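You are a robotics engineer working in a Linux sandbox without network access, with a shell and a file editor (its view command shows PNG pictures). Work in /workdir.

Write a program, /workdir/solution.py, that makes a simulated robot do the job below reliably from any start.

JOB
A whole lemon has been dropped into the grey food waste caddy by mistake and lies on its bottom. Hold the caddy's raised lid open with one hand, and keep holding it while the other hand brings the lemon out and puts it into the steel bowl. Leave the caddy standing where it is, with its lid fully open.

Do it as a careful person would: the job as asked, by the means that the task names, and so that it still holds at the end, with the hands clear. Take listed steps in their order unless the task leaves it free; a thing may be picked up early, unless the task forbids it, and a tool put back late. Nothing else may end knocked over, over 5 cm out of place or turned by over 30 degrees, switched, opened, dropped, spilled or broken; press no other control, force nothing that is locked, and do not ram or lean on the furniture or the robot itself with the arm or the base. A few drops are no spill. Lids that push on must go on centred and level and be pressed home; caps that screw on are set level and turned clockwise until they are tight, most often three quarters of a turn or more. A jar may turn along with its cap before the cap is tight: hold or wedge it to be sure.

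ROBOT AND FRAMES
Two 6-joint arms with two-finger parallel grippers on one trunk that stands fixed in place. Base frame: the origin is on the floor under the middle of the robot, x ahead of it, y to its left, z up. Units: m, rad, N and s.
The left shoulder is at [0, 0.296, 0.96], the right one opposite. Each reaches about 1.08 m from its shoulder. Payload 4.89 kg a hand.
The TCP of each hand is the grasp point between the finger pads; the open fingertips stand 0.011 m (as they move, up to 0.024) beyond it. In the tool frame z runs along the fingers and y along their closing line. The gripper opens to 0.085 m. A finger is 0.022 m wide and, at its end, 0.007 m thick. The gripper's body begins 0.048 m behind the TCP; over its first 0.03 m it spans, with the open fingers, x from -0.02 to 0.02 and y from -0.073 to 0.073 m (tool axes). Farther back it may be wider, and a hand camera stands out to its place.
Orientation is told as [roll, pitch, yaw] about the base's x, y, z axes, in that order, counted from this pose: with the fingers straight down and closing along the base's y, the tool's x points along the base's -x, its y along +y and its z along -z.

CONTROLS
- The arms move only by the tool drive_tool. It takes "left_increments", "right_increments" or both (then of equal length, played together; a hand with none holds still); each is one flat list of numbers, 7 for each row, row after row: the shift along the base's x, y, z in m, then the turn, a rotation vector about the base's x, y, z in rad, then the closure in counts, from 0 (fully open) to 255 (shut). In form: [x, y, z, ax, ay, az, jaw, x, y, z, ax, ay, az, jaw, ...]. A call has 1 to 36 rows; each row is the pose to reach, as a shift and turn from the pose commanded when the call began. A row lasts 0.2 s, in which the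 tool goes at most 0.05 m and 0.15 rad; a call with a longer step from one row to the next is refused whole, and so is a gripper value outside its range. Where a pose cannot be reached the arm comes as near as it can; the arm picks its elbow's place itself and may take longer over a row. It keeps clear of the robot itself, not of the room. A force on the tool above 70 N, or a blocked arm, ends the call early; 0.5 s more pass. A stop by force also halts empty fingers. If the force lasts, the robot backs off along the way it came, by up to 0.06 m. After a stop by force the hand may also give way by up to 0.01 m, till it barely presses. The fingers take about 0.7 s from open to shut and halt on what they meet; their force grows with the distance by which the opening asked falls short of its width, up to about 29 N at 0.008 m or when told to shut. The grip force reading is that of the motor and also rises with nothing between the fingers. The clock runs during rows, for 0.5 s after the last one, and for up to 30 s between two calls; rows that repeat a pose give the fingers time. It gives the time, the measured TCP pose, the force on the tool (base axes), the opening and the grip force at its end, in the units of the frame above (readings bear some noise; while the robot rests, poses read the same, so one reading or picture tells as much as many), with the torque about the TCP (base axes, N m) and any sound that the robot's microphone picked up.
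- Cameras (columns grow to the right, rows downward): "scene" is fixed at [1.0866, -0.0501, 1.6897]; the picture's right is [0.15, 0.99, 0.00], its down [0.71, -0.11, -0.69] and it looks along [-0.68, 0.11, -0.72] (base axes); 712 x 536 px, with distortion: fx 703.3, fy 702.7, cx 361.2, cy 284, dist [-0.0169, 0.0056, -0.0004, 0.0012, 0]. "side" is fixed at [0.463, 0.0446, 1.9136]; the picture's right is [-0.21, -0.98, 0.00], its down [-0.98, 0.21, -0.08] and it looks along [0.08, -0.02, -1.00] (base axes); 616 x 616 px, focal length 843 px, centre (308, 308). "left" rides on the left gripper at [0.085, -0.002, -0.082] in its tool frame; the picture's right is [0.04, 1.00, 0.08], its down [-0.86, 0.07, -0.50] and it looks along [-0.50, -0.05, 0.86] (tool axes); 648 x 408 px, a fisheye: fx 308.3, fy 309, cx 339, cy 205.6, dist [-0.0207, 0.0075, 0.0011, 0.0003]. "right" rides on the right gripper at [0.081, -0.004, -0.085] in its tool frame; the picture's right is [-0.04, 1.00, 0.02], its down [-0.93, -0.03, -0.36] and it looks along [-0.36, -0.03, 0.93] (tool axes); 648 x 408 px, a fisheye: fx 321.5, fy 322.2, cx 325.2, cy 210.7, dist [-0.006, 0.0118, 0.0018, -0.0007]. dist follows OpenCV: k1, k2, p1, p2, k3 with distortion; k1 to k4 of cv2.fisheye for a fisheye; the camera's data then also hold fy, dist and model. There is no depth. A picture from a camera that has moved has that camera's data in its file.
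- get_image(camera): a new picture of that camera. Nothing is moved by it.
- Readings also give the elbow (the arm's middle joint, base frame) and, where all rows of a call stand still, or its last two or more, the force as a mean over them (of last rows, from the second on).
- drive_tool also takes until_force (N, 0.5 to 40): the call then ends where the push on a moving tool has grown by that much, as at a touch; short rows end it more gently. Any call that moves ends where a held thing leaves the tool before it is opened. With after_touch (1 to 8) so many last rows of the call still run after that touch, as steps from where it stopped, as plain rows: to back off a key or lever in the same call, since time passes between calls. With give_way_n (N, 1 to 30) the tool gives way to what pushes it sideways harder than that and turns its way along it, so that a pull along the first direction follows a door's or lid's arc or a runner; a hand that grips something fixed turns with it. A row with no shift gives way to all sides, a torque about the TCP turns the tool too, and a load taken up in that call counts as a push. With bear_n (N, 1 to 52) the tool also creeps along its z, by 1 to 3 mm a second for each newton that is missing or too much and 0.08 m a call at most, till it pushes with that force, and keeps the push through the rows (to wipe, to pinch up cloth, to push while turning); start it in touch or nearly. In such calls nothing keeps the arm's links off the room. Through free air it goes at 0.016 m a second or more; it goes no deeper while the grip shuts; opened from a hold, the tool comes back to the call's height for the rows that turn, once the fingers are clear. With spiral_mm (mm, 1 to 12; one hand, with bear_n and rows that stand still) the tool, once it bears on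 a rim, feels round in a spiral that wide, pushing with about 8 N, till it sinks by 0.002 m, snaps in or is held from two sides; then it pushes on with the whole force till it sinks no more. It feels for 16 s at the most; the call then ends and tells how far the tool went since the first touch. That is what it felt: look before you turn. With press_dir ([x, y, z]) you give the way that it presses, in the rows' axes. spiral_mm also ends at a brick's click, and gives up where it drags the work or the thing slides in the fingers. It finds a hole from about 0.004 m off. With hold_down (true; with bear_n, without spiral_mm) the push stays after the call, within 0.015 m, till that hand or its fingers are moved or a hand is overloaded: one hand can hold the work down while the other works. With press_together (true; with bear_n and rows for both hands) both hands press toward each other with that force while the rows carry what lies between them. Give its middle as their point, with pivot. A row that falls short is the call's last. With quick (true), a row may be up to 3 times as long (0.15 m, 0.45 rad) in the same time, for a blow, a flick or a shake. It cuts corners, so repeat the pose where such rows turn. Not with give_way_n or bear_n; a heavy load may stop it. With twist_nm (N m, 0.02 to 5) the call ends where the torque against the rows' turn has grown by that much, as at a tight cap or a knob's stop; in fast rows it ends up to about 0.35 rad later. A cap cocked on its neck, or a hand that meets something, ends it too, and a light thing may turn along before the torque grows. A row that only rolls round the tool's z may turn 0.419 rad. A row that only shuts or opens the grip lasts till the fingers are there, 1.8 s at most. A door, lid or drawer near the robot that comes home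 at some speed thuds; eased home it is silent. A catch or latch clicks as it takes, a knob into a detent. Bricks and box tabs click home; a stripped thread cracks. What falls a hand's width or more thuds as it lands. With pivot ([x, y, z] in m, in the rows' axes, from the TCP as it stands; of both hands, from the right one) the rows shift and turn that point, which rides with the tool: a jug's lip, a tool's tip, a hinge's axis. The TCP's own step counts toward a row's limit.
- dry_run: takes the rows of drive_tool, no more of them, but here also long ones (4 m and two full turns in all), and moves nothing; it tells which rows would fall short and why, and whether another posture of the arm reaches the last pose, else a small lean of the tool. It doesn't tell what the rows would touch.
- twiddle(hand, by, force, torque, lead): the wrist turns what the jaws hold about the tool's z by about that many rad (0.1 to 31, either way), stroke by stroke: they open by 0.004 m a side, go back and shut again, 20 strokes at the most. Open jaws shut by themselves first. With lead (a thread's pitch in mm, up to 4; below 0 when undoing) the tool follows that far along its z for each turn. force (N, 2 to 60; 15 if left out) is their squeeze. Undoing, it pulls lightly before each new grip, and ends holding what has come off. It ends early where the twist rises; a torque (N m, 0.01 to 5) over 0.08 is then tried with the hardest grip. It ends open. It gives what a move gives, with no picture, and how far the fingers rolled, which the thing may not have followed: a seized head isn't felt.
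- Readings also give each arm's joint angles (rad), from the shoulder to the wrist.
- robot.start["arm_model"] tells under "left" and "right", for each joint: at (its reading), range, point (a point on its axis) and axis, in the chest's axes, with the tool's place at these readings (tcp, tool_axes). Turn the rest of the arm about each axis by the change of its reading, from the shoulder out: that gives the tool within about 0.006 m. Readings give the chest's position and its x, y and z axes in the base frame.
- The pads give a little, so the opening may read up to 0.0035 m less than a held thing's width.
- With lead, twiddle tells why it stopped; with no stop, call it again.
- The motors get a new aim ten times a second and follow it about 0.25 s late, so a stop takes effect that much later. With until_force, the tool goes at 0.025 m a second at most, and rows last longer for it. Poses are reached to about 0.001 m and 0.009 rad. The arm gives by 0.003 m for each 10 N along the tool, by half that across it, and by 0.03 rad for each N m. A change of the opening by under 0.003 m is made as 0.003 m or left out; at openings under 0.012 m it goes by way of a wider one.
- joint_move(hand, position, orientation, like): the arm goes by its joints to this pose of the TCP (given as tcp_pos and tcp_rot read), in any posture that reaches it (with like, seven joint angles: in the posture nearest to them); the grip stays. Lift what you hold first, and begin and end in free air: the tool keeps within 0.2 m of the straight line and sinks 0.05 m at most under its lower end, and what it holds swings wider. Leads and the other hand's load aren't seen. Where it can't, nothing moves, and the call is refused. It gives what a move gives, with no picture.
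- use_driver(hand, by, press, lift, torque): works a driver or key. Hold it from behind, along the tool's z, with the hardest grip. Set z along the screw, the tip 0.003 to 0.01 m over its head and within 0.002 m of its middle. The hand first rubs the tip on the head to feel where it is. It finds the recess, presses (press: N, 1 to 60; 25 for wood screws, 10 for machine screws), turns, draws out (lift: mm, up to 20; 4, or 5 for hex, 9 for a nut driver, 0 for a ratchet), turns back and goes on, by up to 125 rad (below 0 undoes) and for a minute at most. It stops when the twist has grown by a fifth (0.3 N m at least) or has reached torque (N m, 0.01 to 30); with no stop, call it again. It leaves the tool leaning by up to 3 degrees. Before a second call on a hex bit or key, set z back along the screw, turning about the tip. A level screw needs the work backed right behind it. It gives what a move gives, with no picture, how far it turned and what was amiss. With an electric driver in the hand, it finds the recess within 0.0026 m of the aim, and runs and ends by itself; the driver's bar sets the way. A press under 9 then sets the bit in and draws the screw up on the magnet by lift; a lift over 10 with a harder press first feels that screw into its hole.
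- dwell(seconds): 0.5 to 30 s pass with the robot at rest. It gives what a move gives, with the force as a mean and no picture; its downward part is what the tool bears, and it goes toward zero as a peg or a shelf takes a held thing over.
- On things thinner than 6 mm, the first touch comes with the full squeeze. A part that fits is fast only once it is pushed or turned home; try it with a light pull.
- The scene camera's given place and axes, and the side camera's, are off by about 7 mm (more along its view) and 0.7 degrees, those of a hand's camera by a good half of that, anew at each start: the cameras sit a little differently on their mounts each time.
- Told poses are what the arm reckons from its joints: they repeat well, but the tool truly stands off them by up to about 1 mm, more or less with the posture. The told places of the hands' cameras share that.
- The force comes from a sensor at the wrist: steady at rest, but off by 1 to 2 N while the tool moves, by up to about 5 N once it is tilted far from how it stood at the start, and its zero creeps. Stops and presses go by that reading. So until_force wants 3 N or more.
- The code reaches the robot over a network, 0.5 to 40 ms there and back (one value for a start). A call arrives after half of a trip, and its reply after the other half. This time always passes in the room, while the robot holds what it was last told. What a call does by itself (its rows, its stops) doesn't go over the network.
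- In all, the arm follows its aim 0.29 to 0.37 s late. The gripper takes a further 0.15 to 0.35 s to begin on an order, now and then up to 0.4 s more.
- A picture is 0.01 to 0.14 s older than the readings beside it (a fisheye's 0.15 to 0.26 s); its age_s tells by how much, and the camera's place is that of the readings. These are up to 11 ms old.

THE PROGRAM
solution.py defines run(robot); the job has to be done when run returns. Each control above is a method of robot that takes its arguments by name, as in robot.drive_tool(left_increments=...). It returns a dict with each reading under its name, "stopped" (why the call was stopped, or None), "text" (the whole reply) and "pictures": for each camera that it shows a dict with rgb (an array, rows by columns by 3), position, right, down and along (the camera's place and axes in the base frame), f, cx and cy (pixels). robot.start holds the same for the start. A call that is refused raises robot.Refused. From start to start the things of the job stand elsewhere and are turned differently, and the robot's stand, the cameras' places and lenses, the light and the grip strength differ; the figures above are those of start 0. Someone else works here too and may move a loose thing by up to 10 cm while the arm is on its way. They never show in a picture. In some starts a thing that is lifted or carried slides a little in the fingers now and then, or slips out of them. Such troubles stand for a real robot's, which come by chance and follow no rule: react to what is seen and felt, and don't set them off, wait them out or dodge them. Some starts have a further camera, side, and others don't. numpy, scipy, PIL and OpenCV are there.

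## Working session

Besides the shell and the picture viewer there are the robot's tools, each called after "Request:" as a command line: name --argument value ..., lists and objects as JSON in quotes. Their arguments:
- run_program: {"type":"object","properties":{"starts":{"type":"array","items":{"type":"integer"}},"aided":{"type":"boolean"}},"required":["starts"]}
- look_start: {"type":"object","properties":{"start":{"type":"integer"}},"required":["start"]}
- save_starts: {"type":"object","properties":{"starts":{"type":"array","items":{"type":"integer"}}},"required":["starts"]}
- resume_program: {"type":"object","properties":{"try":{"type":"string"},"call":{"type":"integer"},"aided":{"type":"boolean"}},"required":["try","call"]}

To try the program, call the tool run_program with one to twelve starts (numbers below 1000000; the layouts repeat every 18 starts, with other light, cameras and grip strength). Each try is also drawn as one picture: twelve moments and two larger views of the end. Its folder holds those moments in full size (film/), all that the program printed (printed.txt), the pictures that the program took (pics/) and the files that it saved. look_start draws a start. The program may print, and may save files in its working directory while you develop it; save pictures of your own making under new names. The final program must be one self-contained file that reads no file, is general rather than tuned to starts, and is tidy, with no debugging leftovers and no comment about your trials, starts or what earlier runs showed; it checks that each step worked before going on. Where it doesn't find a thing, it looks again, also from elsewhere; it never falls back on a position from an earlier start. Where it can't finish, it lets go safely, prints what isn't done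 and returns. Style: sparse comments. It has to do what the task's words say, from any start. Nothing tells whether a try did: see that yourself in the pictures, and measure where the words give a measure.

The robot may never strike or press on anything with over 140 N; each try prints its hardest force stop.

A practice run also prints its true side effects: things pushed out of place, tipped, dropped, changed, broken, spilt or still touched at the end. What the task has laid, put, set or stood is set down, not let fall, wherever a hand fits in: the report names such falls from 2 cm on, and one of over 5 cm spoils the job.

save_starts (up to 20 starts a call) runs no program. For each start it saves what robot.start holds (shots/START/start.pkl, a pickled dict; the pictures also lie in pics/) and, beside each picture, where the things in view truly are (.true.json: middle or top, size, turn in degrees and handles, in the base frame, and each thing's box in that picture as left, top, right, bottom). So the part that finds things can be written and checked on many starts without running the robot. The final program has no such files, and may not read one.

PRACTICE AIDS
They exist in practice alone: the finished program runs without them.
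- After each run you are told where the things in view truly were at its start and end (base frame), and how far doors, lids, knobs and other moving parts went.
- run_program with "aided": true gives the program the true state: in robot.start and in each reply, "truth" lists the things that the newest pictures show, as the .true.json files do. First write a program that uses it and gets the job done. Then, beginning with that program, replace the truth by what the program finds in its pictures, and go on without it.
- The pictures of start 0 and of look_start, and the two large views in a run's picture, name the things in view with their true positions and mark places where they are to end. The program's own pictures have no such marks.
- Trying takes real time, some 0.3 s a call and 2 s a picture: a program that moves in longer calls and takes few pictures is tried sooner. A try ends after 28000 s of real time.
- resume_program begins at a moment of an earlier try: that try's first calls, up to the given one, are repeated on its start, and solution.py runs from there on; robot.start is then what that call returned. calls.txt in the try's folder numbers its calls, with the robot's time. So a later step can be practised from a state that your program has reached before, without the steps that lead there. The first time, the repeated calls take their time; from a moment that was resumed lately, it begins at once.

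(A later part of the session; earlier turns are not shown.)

```bash
cd /workdir && ls && cat build.sh && wc -l src/* && cat src/a_head.py src/z_debug.py
```

```text
__pycache__
build.sh
clean.py
dev.py
pics
pics.py
runs
shots
show.py
solution.py
src
start0
summ.py
#!/bin/bash
cd /workdir; cat src/a_head.py src/b_vision.py src/c_motion.py src/d_job.py > solution.py; cp solution.py clean.py
if [ "$1" != final ]; then cat src/z_debug.py >> solution.py; echo "NO_SIDE = ${NO_SIDE:-False}" >> solution.py; [ -n "$1" ] && cat $1 >> solution.py; fi
python3 -m py_compile solution.py
  248 src/a_head.py
  360 src/b_vision.py
  249 src/c_motion.py
  220 src/d_job.py
   56 src/z_debug.py
 1133 total
"""Hold the caddy's lid with one hand while the other moves the lemon into the steel bowl."""
import itertools

import cv2
import numpy as np
from scipy.ndimage import map_coordinates
from scipy.optimize import differential_evolution
from scipy.spatial.transform import Rotation

HANDS = ("left", "right")
X, Y, Z = np.eye(3)
FINGERS_DOWN = np.diag([-1.0, 1.0, -1.0])
FULL_OPENING = 0.085
RELEASE_OPENING = 0.075

# Shapes at scale 1. A rounded rectangle is (half width, half depth, corner radius).
CADDY_HEIGHT = 0.1905
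CADDY_FLOOR = 0.008
CADDY_LIP = np.array([0.1086, 0.0951, 0.0404])
CADDY_MOUTH = np.array([0.1007, 0.0875, 0.0335])
CADDY_BOTTOM = np.array([0.0851, 0.0721, 0.0304])
CADDY_HINGE = np.array([0.0, 0.096, 0.191])
BAIL_MIDDLE = np.array([0.0, 0.12, 0.155])
BAIL_HALVES = np.array([0.118, 0.015, 0.012])
LID_SHAPE = np.array([0.1064, 0.0917, 0.0365])
LID_MIDDLE = np.array([0.0, 0.0975, -0.0055])
LID_EDGE = np.array([0.003, 0.006])
LID_OPEN = np.radians(108)
BOWL_PROFILE = np.array([[0.0, 0.008], [0.0515, 0.008], [0.07, 0.035], [0.0854, 0.069]])
BOWL_EDGE = np.array([0.0034, 0.0034])
LEMON_RADII = np.array([0.038, 0.029, 0.031])
LEMON_REST = 0.033  # height of its middle over the table when it lies in the caddy or bowl


class Failure(Exception):
    """A step that could not be done."""


# ---------------------------------------------------------------- geometry

def norm(v):
    return np.sqrt(dot(v, v))


def dot(a, b):
    return np.einsum("...i,...i->...", a, b)


def unit(v):
    return v / (norm(v)[..., None] + 1e-12)


def turn(rotvec):
    return Rotation.from_rotvec(rotvec).as_matrix()


def turn_between(start, end):
    return Rotation.from_matrix(end @ np.swapaxes(start, -1, -2)).as_rotvec()


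def grid(*axes):
    return np.array(list(itertools.product(*axes)), float)


def circle(count):
    angle = np.arange(count) * 2 * np.pi / count
    return np.column_stack([np.cos(angle), np.sin(angle), np.zeros(count)])


def rectangle_basis(per_side=12, per_corner=6):
    """Outline of a rounded rectangle as shares of its corners' centres, and its normals."""
    side = (np.arange(per_side) + 0.5) / per_side * 2 - 1
    arc = (np.arange(per_corner) + 0.5) / per_corner * np.pi / 2
    shares = grid([1], [*side, *np.ones(per_corner)], [0])
    normals = turn(np.outer([*np.zeros(per_side), *arc], Z)) @ X
    quarters = turn(np.outer(np.arange(4) * np.pi / 2, Z))
    return [np.vstack([part @ q.T for q in quarters]) for part in (shares, normals)]


RECTANGLE_SHARES, RECTANGLE_NORMALS = rectangle_basis()


def rectangle(shape):
    a, b, r = shape
    return RECTANGLE_SHARES * [a - r, b - r, 0] + r * RECTANGLE_NORMALS


def rectangle_distance(points, shape):
    """Signed distance in x and y from a rounded rectangle, negative inside."""
    a, b, r = shape
    u, v = np.abs(points[..., 0]) - a + r, np.abs(points[..., 1]) - b + r
    return np.hypot(np.maximum(u, 0), np.maximum(v, 0)) + np.minimum(np.maximum(u, v), 0) - r


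# A caddy is [x, y, z of its foot, yaw, scale, lid angle], with the hinge on its +y side.
# A bowl is [x, y, z of its foot, scale]; a lemon is [x, y, z of its middle, yaw, scale, pitch].

def lid_frame(caddy):
    """Middle and axes of the lid: x along the hinge, y away from it, z toward the caddy."""
    body = turn(caddy[3] * Z)
    axes = body @ turn((np.pi - caddy[5]) * X)
    return caddy[:3] + caddy[4] * (body @ CADDY_HINGE + axes @ LID_MIDDLE), axes


def lemon_axes(lemon):
    return turn(lemon[3] * Z) @ turn(lemon[5] * Y)


def crossing(eye, points, origin, axes):
    """Where sight lines cross a plane, in its axes, and whether they do before the points."""
    near, far = (eye - origin) @ axes, (points - origin) @ axes
    share = near[2] / (near[2] - far[:, 2] + 1e-12)
    return near + share[:, None] * (far - near), (share > 0) & (share < 1)


def behind_lid(caddy, eye, points):
    at, between = crossing(eye, points, *lid_frame(caddy))
    return between & (rectangle_distance(at, LID_SHAPE * caddy[4]) < 0.008)


def silhouette(points, outward, up, edge, eye):
    """Outline of a flat thing's rounded edge, with radii edge along outward and up."""
    across = unit(np.cross(np.cross(up, outward), points - eye))
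    across *= np.sign(dot(across, outward))[:, None]
    a, b = edge[0] * dot(across, outward)[:, None], edge[1] * dot(across, up)[:, None]
    return points + (edge[0] * a * outward + edge[1] * b * up) / np.hypot(a, b), across


def curve(points, across, tangent, rise=0, visible=True):
    """Edge points; rise is the sign of the brightness step across them, 0 if unknown."""
    count = len(points)
    return points, across, tangent, np.full(count, rise), np.ones(count, bool) & visible


def joined(*curves):
    return [np.concatenate(column) for column in zip(*curves)]


def tub_outline(caddy, eye):
    axes, scale = turn(caddy[3] * Z), caddy[4]
    top = caddy[:3] + scale * CADDY_HEIGHT * Z
    out = RECTANGLE_NORMALS @ axes.T
    tangent = np.cross(Z, out)
    lip, mouth, bottom = (rectangle(scale * s) @ axes.T
                          for s in (CADDY_LIP, CADDY_MOUTH, CADDY_BOTTOM))
    bottom += caddy[:3] + CADDY_FLOOR * Z
    seen = rectangle_distance(crossing(eye, bottom, top, axes)[0], scale * CADDY_MOUTH) < -0.004
    return joined(curve(top + lip, out, tangent), curve(top + mouth, out, tangent, 1),
                  curve(bottom, out, tangent, -1, seen))


def lid_outline(caddy, eye):
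    middle, axes = lid_frame(caddy)
    out = RECTANGLE_NORMALS @ axes.T
    flat = rectangle(caddy[4] * LID_SHAPE)
    points, across = silhouette(middle + flat @ axes.T, out, axes[:, 2], caddy[4] * LID_EDGE, eye)
    return curve(points, across, np.cross(axes[:, 2], out), 0, RECTANGLE_NORMALS[:, 1] > -0.8)


def bowl_outline(bowl, eye):
    (flat, floor), (radius, height) = bowl[3] * BOWL_PROFILE[[1, -1]]
    out = circle(48)
    tangent = np.cross(Z, out)
    top = bowl[:3] + height * Z
    rim, bottom = top + radius * out, bowl[:3] + floor * Z + flat * out
    seen = norm(crossing(eye, bottom, top, np.eye(3))[0]) < radius - 0.007
    return joined(curve(*silhouette(rim, out, Z, BOWL_EDGE, eye), tangent),
                  curve(*silhouette(rim, -out, Z, BOWL_EDGE, eye), tangent),
                  curve(bottom, out, tangent, -1, seen))


def lemon_outline(lemon, eye):
    shape = lemon_axes(lemon) * LEMON_RADII * lemon[4]
    inverse = np.linalg.inv(shape)
    to_eye = inverse @ (eye - lemon[:3])
    square = max(to_eye @ to_eye, 1.01)
    first = unit(np.cross(to_eye, X))
    out = circle(40) @ [first, unit(np.cross(to_eye, first)), to_eye]
    ball = to_eye / square + np.sqrt(1 - 1 / square) * out
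    tangent = unit(np.cross(to_eye, out) @ shape.T)
    return curve(lemon[:3] + ball @ shape.T, unit(ball @ inverse), tangent, -1)


PARTS = {"tub": ("caddy", tub_outline), "lid": ("caddy", lid_outline),
         "bowl": ("bowl", bowl_outline), "lemon": ("lemon", lemon_outline)}


def tub_distance(caddy, points, solid=False):
    """Distance from the caddy's wall or, if solid, from all that it encloses as well."""
    local = (points - caddy[:3]) @ turn(caddy[3] * Z) / caddy[4]
    share = np.clip(local[..., 2] / CADDY_HEIGHT, 0, 1)
    inner = rectangle_distance(local, [b + share * (m - b)
                                       for b, m in zip(CADDY_BOTTOM, CADDY_MOUTH)])
    outer = inner - (CADDY_LIP[0] - CADDY_MOUTH[0])
    side = outer if solid else np.maximum(-inner, outer)
    return caddy[4] * prism_distance(side, local[..., 2] - CADDY_HEIGHT)


def prism_distance(side, end):
    return (np.hypot(np.maximum(side, 0), np.maximum(end, 0))
            + np.minimum(np.maximum(side, end), 0))


def lid_distance(caddy, points):
    middle, axes = lid_frame(caddy)
    local = (points - middle) @ axes
    return prism_distance(rectangle_distance(local, caddy[4] * LID_SHAPE) - 0.008,
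                          np.abs(local[..., 2]) - LID_EDGE[1])


def bail_distance(caddy, points):
    local = (points - caddy[:3]) @ turn(caddy[3] * Z) - caddy[4] * BAIL_MIDDLE
    return norm(np.maximum(np.abs(local) - caddy[4] * BAIL_HALVES, 0))


def bowl_distance(bowl, points):
    local = points - bowl[:3]
    section = np.stack([norm(local[..., :2]), local[..., 2]], -1)
    profile = bowl[3] * BOWL_PROFILE
    gaps = []
    for start, along in zip(profile, np.diff(profile, axis=0)):
        share = np.clip((section - start) @ along / (along @ along), 0, 1)
        gaps.append(norm(section - start - share[..., None] * along))
    return np.min(gaps, axis=0) - BOWL_EDGE[0]


def in_caddy(caddy, point):
    return tub_distance(caddy, point[:3], solid=True) < 0


def in_bowl(bowl, point):
    return norm(point[:2] - bowl[:2]) < 0.06 and point[2] < bowl[2] + BOWL_PROFILE[-1, 1]


def blend(start, end, shares):
    """Poses between two (position, axes) poses, along a new first axis."""
    shift, spin = end[0] - start[0], turn_between(start[1], end[1])
    spins = np.multiply.outer(shares, spin)
    return (start[0] + np.multiply.outer(shares, shift),
            turn(spins.reshape(-1, 3)).reshape(spins.shape + (3,)) @ start[1])


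def hand_axes(yaw, lean_x=0.0, lean_y=0.0):
    """Fingers down, turned about the vertical and then leaned about the base's x and y."""
    outer = np.multiply.outer
    return turn(outer(lean_x, X) + outer(lean_y, Y)) @ turn(outer(yaw, Z)) @ FINGERS_DOWN




import pickle, time
_run = run
_LOG = []
_T = {}
_OUT = open("log.txt", "w")
def _log(*a):
    print(*a, file=_OUT, flush=True)
def _fmt(x):
    if isinstance(x, np.ndarray):
        if x.shape == (3, 3):
            return "R" + str(np.round(Rotation.from_matrix(x @ FINGERS_DOWN).as_euler("xyz", degrees=True)).astype(int).tolist())
        return str(np.round(x, 4).tolist())
    if isinstance(x, (list, tuple)):
        return "(" + " ".join(_fmt(v) for v in x) + ")"
    if isinstance(x, View):
        return x.camera
    return f"{x:.4f}" if isinstance(x, float) else str(x)
def _wrap(cls, name, extra=None):
    f = getattr(cls, name)
    def g(self, *a, **k):
        t = time.process_time(); r = f(self, *a, **k)
        _log(f"  {name} {time.process_time()-t:.1f}s ->", _fmt(r), extra(self, *a) if extra else "")
        return r
    setattr(cls, name, g)
for _n in ("pick", "place", "route", "nudge"):
    if hasattr(Planner, _n): _wrap(Planner, _n)
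_wrap(Scene, "settle", lambda s, v, th, g: f"{th} {_fmt(s[th])} " + (" ".join(f"{x.camera}:{s.support([x], 'tub' if th == 'caddy' else th):.2f}" for x in v) if s[th] is not None else ""))
_wrap(Scene, "calibrate", lambda s, *a: " ".join(f"{k} {_fmt(v)}" for k, v in s.state.items() if k in ("caddy", "bowl", "lemon")))
class _Proxy:
    def __init__(self, robot):
        self.r = robot; self.start = dict(robot.start); self.Refused = robot.Refused
        if NO_SIDE: self.start["pictures"] = {c: p for c, p in robot.start["pictures"].items() if c != "side"}
        _LOG.append(("start", {}, self.start)); self.truth(robot.start)
    def truth(self, r):
        for t in r.get("truth") or []:
            if t["name"] in ("lemon", "steel scraps bowl", "food waste caddy", "food waste caddy lid"):
                v = (t["centre"], t.get("yaw"), t.get("tilt"), t.get("now"), t.get("foot_top_z"))
                if _T.get(t["name"]) != v: _log("    TRUE", t["name"][-9:], *[x for x in v if x is not None])
                _T[t["name"]] = v
    def __getattr__(self, name):
        def call(**k):
            r = getattr(self.r, name)(**k); _LOG.append((name, k, r))
            if name == "drive_tool":
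                h = "left" if "left_increments" in k else "right"
                snd = [l for l in r["text"].split("\n") if "sound" in l or "heard" in l]
                _log(len(_LOG) - 1, r["time_s"], h, len(k[h + "_increments"]) // 7, r[h + "_tcp_pos"], "jaw", k[h + "_increments"][-1], r[h + "_opening"], "F", r["left_wrist_force"], r["right_wrist_force"], r["stopped"] or "", *snd)
            self.truth(r)
            return r
        return call
def run(robot):
    try:
        _run(_Proxy(robot))
    finally:
        pickle.dump(_LOG, open("log.pkl", "wb"))
```

```bash
cd /workdir && cat src/b_vision.py
```

```text
# ---------------------------------------------------------------- vision

def sample(image, pixels):
    return map_coordinates(image, [pixels[..., 1], pixels[..., 0]], order=1)


def gradient(image):
    return [cv2.Sobel(image, cv2.CV_32F, *order, scale=0.125) for order in ((1, 0), (0, 1))]


class View:
    """One picture, its camera and the robot's spheres that may hide things in it."""

    def __init__(self, camera, picture, spheres):
        self.camera, self.spheres = camera, spheres
        self.origin = np.array(picture["position"], float)
        self.axes = np.array([picture[k] for k in ("right", "down", "along")], float)
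        self.focal = np.array([picture["f"], picture.get("fy", picture["f"])], float)
        self.centre = np.array([picture["cx"], picture["cy"]], float)
        self.dist = np.array(picture.get("dist", np.zeros(5)), float)
        self.fisheye = picture.get("model") == "fisheye"
        rgb = cv2.GaussianBlur(np.asarray(picture["rgb"], np.float32), (0, 0), 0.8)
        red, green, blue = cv2.split(rgb)
        self.size = np.array(red.shape[::-1])
        self.light = np.sqrt((0.3 * red + 0.59 * green + 0.11 * blue + 20) / 128)
        self.yellow = (np.minimum(red, 0.3 * red + 0.7 * green) - blue) / (rgb.max(axis=2) + 25)
        self.slopes = {"light": gradient(self.light), "yellow": gradient(self.yellow)}

    def eye(self, error):
        return self.origin + error[:3] @ self.axes

    def project(self, points, error):
        local = (points - self.eye(error)) @ (turn(error[3:]) @ self.axes).T
        flat, depth, k = local[..., :2], local[..., 2], self.dist
        if self.fisheye:
            angle = np.arctan2(norm(flat), depth)
            flat = unit(flat) * (angle * np.polyval([*k[3::-1], 1], angle ** 2))[..., None]
        else:
            flat = np.clip(flat / np.maximum(depth, 1e-3)[..., None], -1.5, 1.5)
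            r2, skew = dot(flat, flat)[..., None], k[[3, 2]]
            gain = np.polyval([k[4], k[1], k[0], 1], r2) + 2 * (flat @ skew)[..., None]
            flat = flat * gain + r2 * skew
        return flat * self.focal + self.centre

    def rays(self, pixels, error):
        flat = ((pixels - self.centre) / self.focal).reshape(-1, 1, 2)
        lens = cv2.fisheye if self.fisheye else cv2
        flat = lens.undistortPoints(flat, np.eye(3), self.dist)[:, 0]
        return unit(np.column_stack([flat, np.ones(len(flat))])) @ turn(error[3:]) @ self.axes

    def edge_strength(self, part, pixels, normals, rise):
        """The slope across an expected edge, and a score from 0 to 1 for its being there."""
        slope = np.stack([sample(s, pixels)
                          for s in self.slopes["yellow" if part == "lemon" else "light"]], -1)
        across = dot(slope, normals)
        across = np.where(rise == 0, np.abs(across), np.maximum(rise * across, 0))
        return across, across ** 2 / (dot(slope, slope) + (0.03 if part == "lemon" else 0.012) ** 2)

    def unhidden(self, eye, points):
        centres, radii = self.spheres[:, :3] - eye, self.spheres[:, 3]
        along = unit(points - eye) @ centres.T
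        hit = (dot(centres, centres) - along ** 2 < radii ** 2) & (along > radii + 0.02)
        return ~(hit & (along < norm(points - eye)[:, None])).any(axis=1)

    def yellow_blobs(self, error):
        """Oval yellow patches as (direction, distance if a lemon, quality)."""
        blobs = []
        for level in np.arange(0.2, 0.75, 0.075):
            mask = cv2.morphologyEx((self.yellow > level).astype(np.uint8), cv2.MORPH_OPEN,
                                    np.ones((3, 3), np.uint8))
            for contour in cv2.findContours(mask, cv2.RETR_LIST, cv2.CHAIN_APPROX_NONE)[0]:
                area = cv2.contourArea(contour)
                if area < 150 or area < 0.88 * cv2.contourArea(cv2.convexHull(contour)):
                    continue
                pixels = contour[:, 0].astype(float)
                middle = pixels.mean(axis=0)
                inside, outside = (sample(self.yellow, middle + k * (pixels - middle))
                                   for k in (0.7, 1.3))
                rays = self.rays(pixels, error)
                length, width = np.sqrt(2 * np.linalg.eigvalsh(np.cov(rays.T))[:0:-1])
                if length < 2.5 * width:
                    blobs.append((unit(rays.mean(axis=0)), LEMON_RADII[1] / width,
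                                  np.median(inside - outside)))
        distinct = []
        for blob in sorted(blobs, key=lambda b: -b[2]):
            if blob[2] > 0.12 and all(norm(blob[0] - b[0]) * blob[1] > 0.02 for b in distinct):
                distinct.append(blob)
        return distinct[:12]


class Scene:
    """The things' places and the cameras' mounting errors, fitted to edges in pictures."""

    SPREAD = {"caddy": [0.05, 0.05, 0.03, 0.3, 0.1, 0.1], "bowl": [0.05, 0.05, 0.01, 0.04],
              "lemon": [0.05, 0.05, 0.03, 1.0, 0.05, 0.01]}
    DRIFT = {"caddy": [0.05, 0.05, 1e-4, 0.3, 1e-4, 0.2], "bowl": [0.05, 0.05, 0.001, 0.01],
             "lemon": [0.05, 0.05, 0.001, 1.0, 0.01, 0.01]}
    ENOUGH = 0.68
    MOUNT_SPREAD = np.array([0.007, 0.007, 0.012, 0.012, 0.012, 0.012])

    def __init__(self, cameras):
        self.state = {camera: np.zeros(6) for camera in cameras}

    def __getitem__(self, name):
        return self.state[name]

    def expected(self, view, part):
        """Indices, pixels, normals and brightness steps of a part's edge points in a view."""
        thing, outline = PARTS[part]
        error = self[view.camera]
        eye = view.eye(error)
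        points, across, tangent, rise, visible = outline(self[thing], eye)
        pixels = view.project(points, error)
        normals = unit(view.project(points + 1e-4 * tangent, error) - pixels) @ [[0, 1], [-1, 0]]
        normals *= np.sign(dot(normals, view.project(points + 1e-4 * across, error) - pixels))[:, None]
        visible = visible & view.unhidden(eye, points)
        visible &= ((pixels > 4) & (pixels < view.size - 5)).all(axis=1)
        if part != "lid":
            visible &= ~behind_lid(self["caddy"], eye, points)
        if thing != "caddy":
            sight = points + np.linspace(0.01, 0.6, 60)[:, None, None] * (eye - points)
            visible &= tub_distance(self["caddy"], sight).min(axis=0) > 0.002
        index = np.flatnonzero(visible)
        return index, pixels[index], normals[index], rise[index]

    def support(self, views, part):
        """Mean edge score of a part where it is thought to be, 0 if it is out of sight."""
        scores = []
        for view in views:
            _, pixels, normals, rise = self.expected(view, part)
            near = pixels + np.array([-1, 0, 1])[:, None, None] * normals
            scores.extend(view.edge_strength(part, near, normals, rise)[1].max(axis=0))
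        return np.mean(scores) if len(scores) >= 12 else 0.0

    def measure(self, view, part, slack):
        """Matches the outline as a whole within slack metres, then each point to its edge."""
        index, pixels, normals, rise = self.expected(view, part)
        if len(index) < 12:
            return None
        if slack:
            distance = norm(self[PARTS[part][0]][:3] - view.origin)
            reach = min(int(slack * view.focal[0] / distance) + 1, 16)
            shifts = grid(*[np.arange(-reach, reach + 1)] * 2)[:, None]
            spokes = pixels - pixels.mean(axis=0)
            trials = np.concatenate([pixels + k * slack * spokes + shifts for k in range(-3, 4)])
            strength, score = view.edge_strength(part, trials, normals, rise)
            pixels = trials[(score * np.minimum(strength, 0.05) ** 0.3).mean(axis=1).argmax()]
        steps = np.linspace(-3, 3, 13)
        strength, score = view.edge_strength(part, pixels + steps[:, None, None] * normals,
                                             normals, rise)
        peak = (strength * np.exp(-steps[:, None] ** 2 / 18)).argmax(axis=0).clip(2, 10)
        each = np.arange(len(index))
        low, top, high = (strength[peak + k, each] for k in (-2, 0, 2))
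        offset = steps[peak] + (high - low) / (2 * np.maximum(2 * top - low - high, 1e-9))
        good = (top >= np.maximum(low, high)) & (score[peak, each] > 0.3)
        if good.sum() < max(10, 0.35 * len(index)):
            return None
        found = pixels + offset[:, None] * normals
        return view, part, index[good], found[good], normals[good], score[peak, each][good]

    def adjust(self, measurements, priors):
        """Robust Gauss-Newton steps; priors maps each name to fit to its (mean, spread)."""
        ends = np.cumsum([len(self[name]) for name in priors])
        columns = {name: np.arange(end - len(self[name]), end) for name, end in zip(priors, ends)}
        mean, spread = (np.concatenate(c) for c in zip(*priors.values()))
        for tolerance in (8.0, 2.0, 1.0, 0.7):
            matrix = np.diag(spread ** -2.0)
            vector = matrix @ (mean - np.concatenate([self[name] for name in priors]))
            for measurement in measurements:
                names, miss, jacobian = self.linearised(measurement, priors)
                weight = 0.3 * measurement[-1] / (1 + (miss / tolerance) ** 2)
                used = np.concatenate([columns[name] for name in names])
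                matrix[np.ix_(used, used)] += jacobian * weight @ jacobian.T
                vector[used] -= jacobian * weight @ miss
            step = np.linalg.solve(matrix, vector)
            for name in priors:
                self.state[name] = self[name] + step[columns[name]]

    def linearised(self, measurement, free):
        view, part, index, found, normals, _ = measurement
        thing, outline = PARTS[part]
        error = self[view.camera]
        eye = view.eye(error)

        def misses(points, error):
            return dot(view.project(points[index], error) - found, normals)

        def nudged(values):
            return values + 1e-6 * np.eye(len(values))

        points = outline(self[thing], eye)[0]
        names, miss = [thing], misses(points, error)
        changed = [misses(outline(values, eye)[0], error) for values in nudged(self[thing])]
        if view.camera in free:
            names.append(view.camera)
            changed += [misses(points, values) for values in nudged(error)]
        return names, miss, (np.array(changed) - miss) / 1e-6

    def fit(self, views, parts, priors, slacks):
        for slack in slacks:
            measurements = [self.measure(view, part, slack) for view in views for part in parts]
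            self.adjust([m for m in measurements if m], priors)

    def calibrate(self, views, parts, slacks):
        priors = {thing: (self[thing], np.array(self.SPREAD[thing]))
                  for thing in (PARTS[part][0] for part in parts)}
        for view in views:
            share = 0.55 if view.camera in HANDS else 1.0
            priors[view.camera] = (np.zeros(6), share * self.MOUNT_SPREAD)
        self.fit(views, parts, priors, slacks)

    def lemon_candidates(self, views):
        """Places where the views agree on a lemon-sized yellow oval, the likeliest first."""
        sights = [(k, view.eye(self[view.camera]), *blob) for k, view in enumerate(views)
                  for blob in view.yellow_blobs(self[view.camera])]
        ranked = []
        for pair in itertools.combinations(sights, 2):
            if pair[0][0] == pair[1][0] or pair[0][2] @ pair[1][2] > 0.985:
                continue
            place = meeting_point(pair)
            agreeing = [s for s in sights if norm(np.cross(place - s[1], s[2])) < 0.03
                        and 0.55 < (place - s[1]) @ s[2] / s[3] < 1.25]
            if len({s[0] for s in agreeing}) > 1:
                ranked.append((sum(s[4] ** 2 for s in agreeing), meeting_point(agreeing)))
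        return distinct_places(ranked)

    def match_plane(self, views, middle, reach, outlines, slack):
        """Scores level outlines at places round middle: (places, a map for each outline)."""
        cell, half = 0.003, 51
        span = np.arange(-int(reach / cell) - half, int(reach / cell) + half + 1) * cell
        plane = middle + span[None, :, None] * X + span[:, None, None] * Y
        templates = np.zeros((len(outlines), 2 * half + 1, 2 * half + 1, 2), np.float32)
        for template, (points, normals) in zip(templates, outlines):
            column, row = np.round(points[:, :2] / cell).astype(int).T + half
            template[row, column] = doubled_angle(*normals[:, :2].T, 0) / len(points)
        window = np.ones([2 * int(slack / cell) + 1] * 2, np.uint8)
        maps = 0
        for view in views:
            pixels = view.project(plane, self[view.camera])
            field = doubled_angle(*gradient(sample(view.light, pixels)), 0.012)
            field[((pixels < 4) | (pixels > view.size - 5)).any(axis=-1)] = 0
            field = cv2.GaussianBlur(field, (0, 0), 1.0)
            maps = maps + np.array([cv2.dilate(cv2.matchTemplate(field, t, cv2.TM_CCORR), window)
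                                    for t in templates]).clip(0) ** 2
        return plane[half:-half, half:-half], maps

    def guess_caddy(self, views, lemon):
        """Searches for the rim round a lemon that lies on the bottom, then for the lid's side."""
        foot = lemon - LEMON_REST * Z
        yaws = np.radians(np.arange(-90, 90, 6))
        guesses = []
        for scale in np.arange(0.86, 1.16, 0.035):
            rim = rectangle(scale * (CADDY_LIP + CADDY_MOUTH) / 2)
            outlines = [(rim @ r.T, RECTANGLE_NORMALS @ r.T) for r in turn(np.outer(yaws, Z))]
            places, maps = self.match_plane(views, foot + scale * CADDY_HEIGHT * Z, 0.08,
                                            outlines, 0.006)
            k, row, column = np.unravel_index(maps.argmax(), maps.shape)
            guesses.append((maps.max(), [*places[row, column, :2], foot[2], yaws[k], scale, LID_OPEN]))
        best = np.array(max(guesses)[1])

        def lid_evidence(caddy):
            self.state["caddy"] = caddy
            measurements = [self.measure(view, "lid", 0.012) for view in views]
            return sum(m[-1].sum() for m in measurements if m)

        return max((best, best + [0, 0, 0, np.pi, 0, 0]), key=lid_evidence)

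    def bowl_candidates(self, views, foot_z, scale):
        radius, height = scale * BOWL_PROFILE[-1]
        places, (score,) = self.match_plane(views, np.array([0.6, 0.0, foot_z + height]), 0.6,
                                            [(radius * circle(96), circle(96))], 0.004)
        found = []
        for _ in range(4):
            place = places[np.unravel_index(score.argmax(), score.shape)]
            score[norm(places - place) < 0.05] = 0
            found.append(np.array([*place[:2], foot_z, scale]))
        return found

    def resting_lemons(self, views):
        """Places at the table's level where any one view shows a lemon-sized yellow oval."""
        level = self["caddy"][2] + LEMON_REST
        ranked = []
        for view in views:
            eye = view.eye(self[view.camera])
            for ray, distance, quality in view.yellow_blobs(self[view.camera]):
                reach = (level - eye[2]) / ray[2]
                if 0.6 < reach / distance < 1.25:
                    ranked.append((quality, eye + reach * ray))
        return distinct_places(ranked)

    def settle(self, views, thing, guesses, drift=None):
        """Fits a thing of known size from each guess till the pictures bear one out."""
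        parts = [part for part in PARTS if PARTS[part][0] == thing]
        before = self.state.get(thing)
        drift = np.array(drift or self.DRIFT[thing])
        for guess in guesses:
            self.state[thing] = guess
            self.fit(views, parts, {thing: (guess, drift)}, (0.012, 0.004, 0))
            if self.support(views, parts[0]) > self.ENOUGH:
                return True
        self.state[thing] = before
        return False

    def discover(self, views):
        """Finds the caddy round the lemon, and the bowl, with no earlier knowledge."""
        for place in self.lemon_candidates(views)[:3]:
            self.state["caddy"] = self.guess_caddy(views, place)
            self.calibrate(views, ["tub", "lid"], (0.016, 0.005, 0))
            if self.support(views, "tub") > self.ENOUGH:
                self.state["lemon"] = np.array([*place, 0.0, 1.0, 0.0])
                bowls = self.bowl_candidates(views, self["caddy"][2], 1.0)
                return self.find_lemon(views) and self.settle(views, "bowl", bowls)
        return False

    def find_caddy(self, views):
        known = self["caddy"]
        kept = np.array([False, False, True, False, True, True])
        fresh = (np.where(kept, known, self.guess_caddy(views, place))
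                 for place in [*self.resting_lemons(views)[:1], known[:3] + LEMON_REST * Z])
        return self.settle(views, "caddy", itertools.chain([known], fresh))

    def find_bowl(self, views):
        known = self["bowl"]
        return (self.settle(views, "bowl", [known])
                or self.settle(views, "bowl", self.bowl_candidates(views, *known[2:])))

    def find_lemon(self, views):
        known = self["lemon"]
        return self.settle(views, "lemon", [np.array([*place, known[3] + spin, known[4], 0.0])
                                            for place in self.resting_lemons(views)[:4]
                                            for spin in (0.0, 1.0, 2.0)])

    def find_held_lemon(self, views, tcp):
        known = self["lemon"]
        eye = views[0].eye(self[views[0].camera])
        places = [eye + distance * ray for ray, distance, _ in
                  views[0].yellow_blobs(self[views[0].camera])]
        guesses = [np.array([*place, known[3] + spin, known[4], 0.0]) for place in (*places, tcp)
                   if norm(place - tcp) < 0.04 for spin in (0.0, 0.7, -0.7, 1.6)]
        return self.settle(views, "lemon", guesses, [0.02, 0.02, 0.02, 1.0, 1e-4, 0.3])


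def distinct_places(ranked):
    places = []
    for _, place in sorted(ranked, key=lambda entry: -entry[0]):
        if all(norm(place - other) > 0.04 for other in places):
            places.append(place)
    return places


def doubled_angle(x, y, noise):
    """Directions without their sign, faded where they are no longer than the noise."""
    return np.stack([x * x - y * y, 2 * x * y], -1) / (x * x + y * y + noise ** 2)[..., None]


def meeting_point(sights):
    across = [(np.eye(3) - np.outer(s[2], s[2])) / s[3] ** 2 for s in sights]
    return np.linalg.lstsq(sum(across), sum(a @ s[1] for a, s in zip(across, sights)), rcond=None)[0]
```

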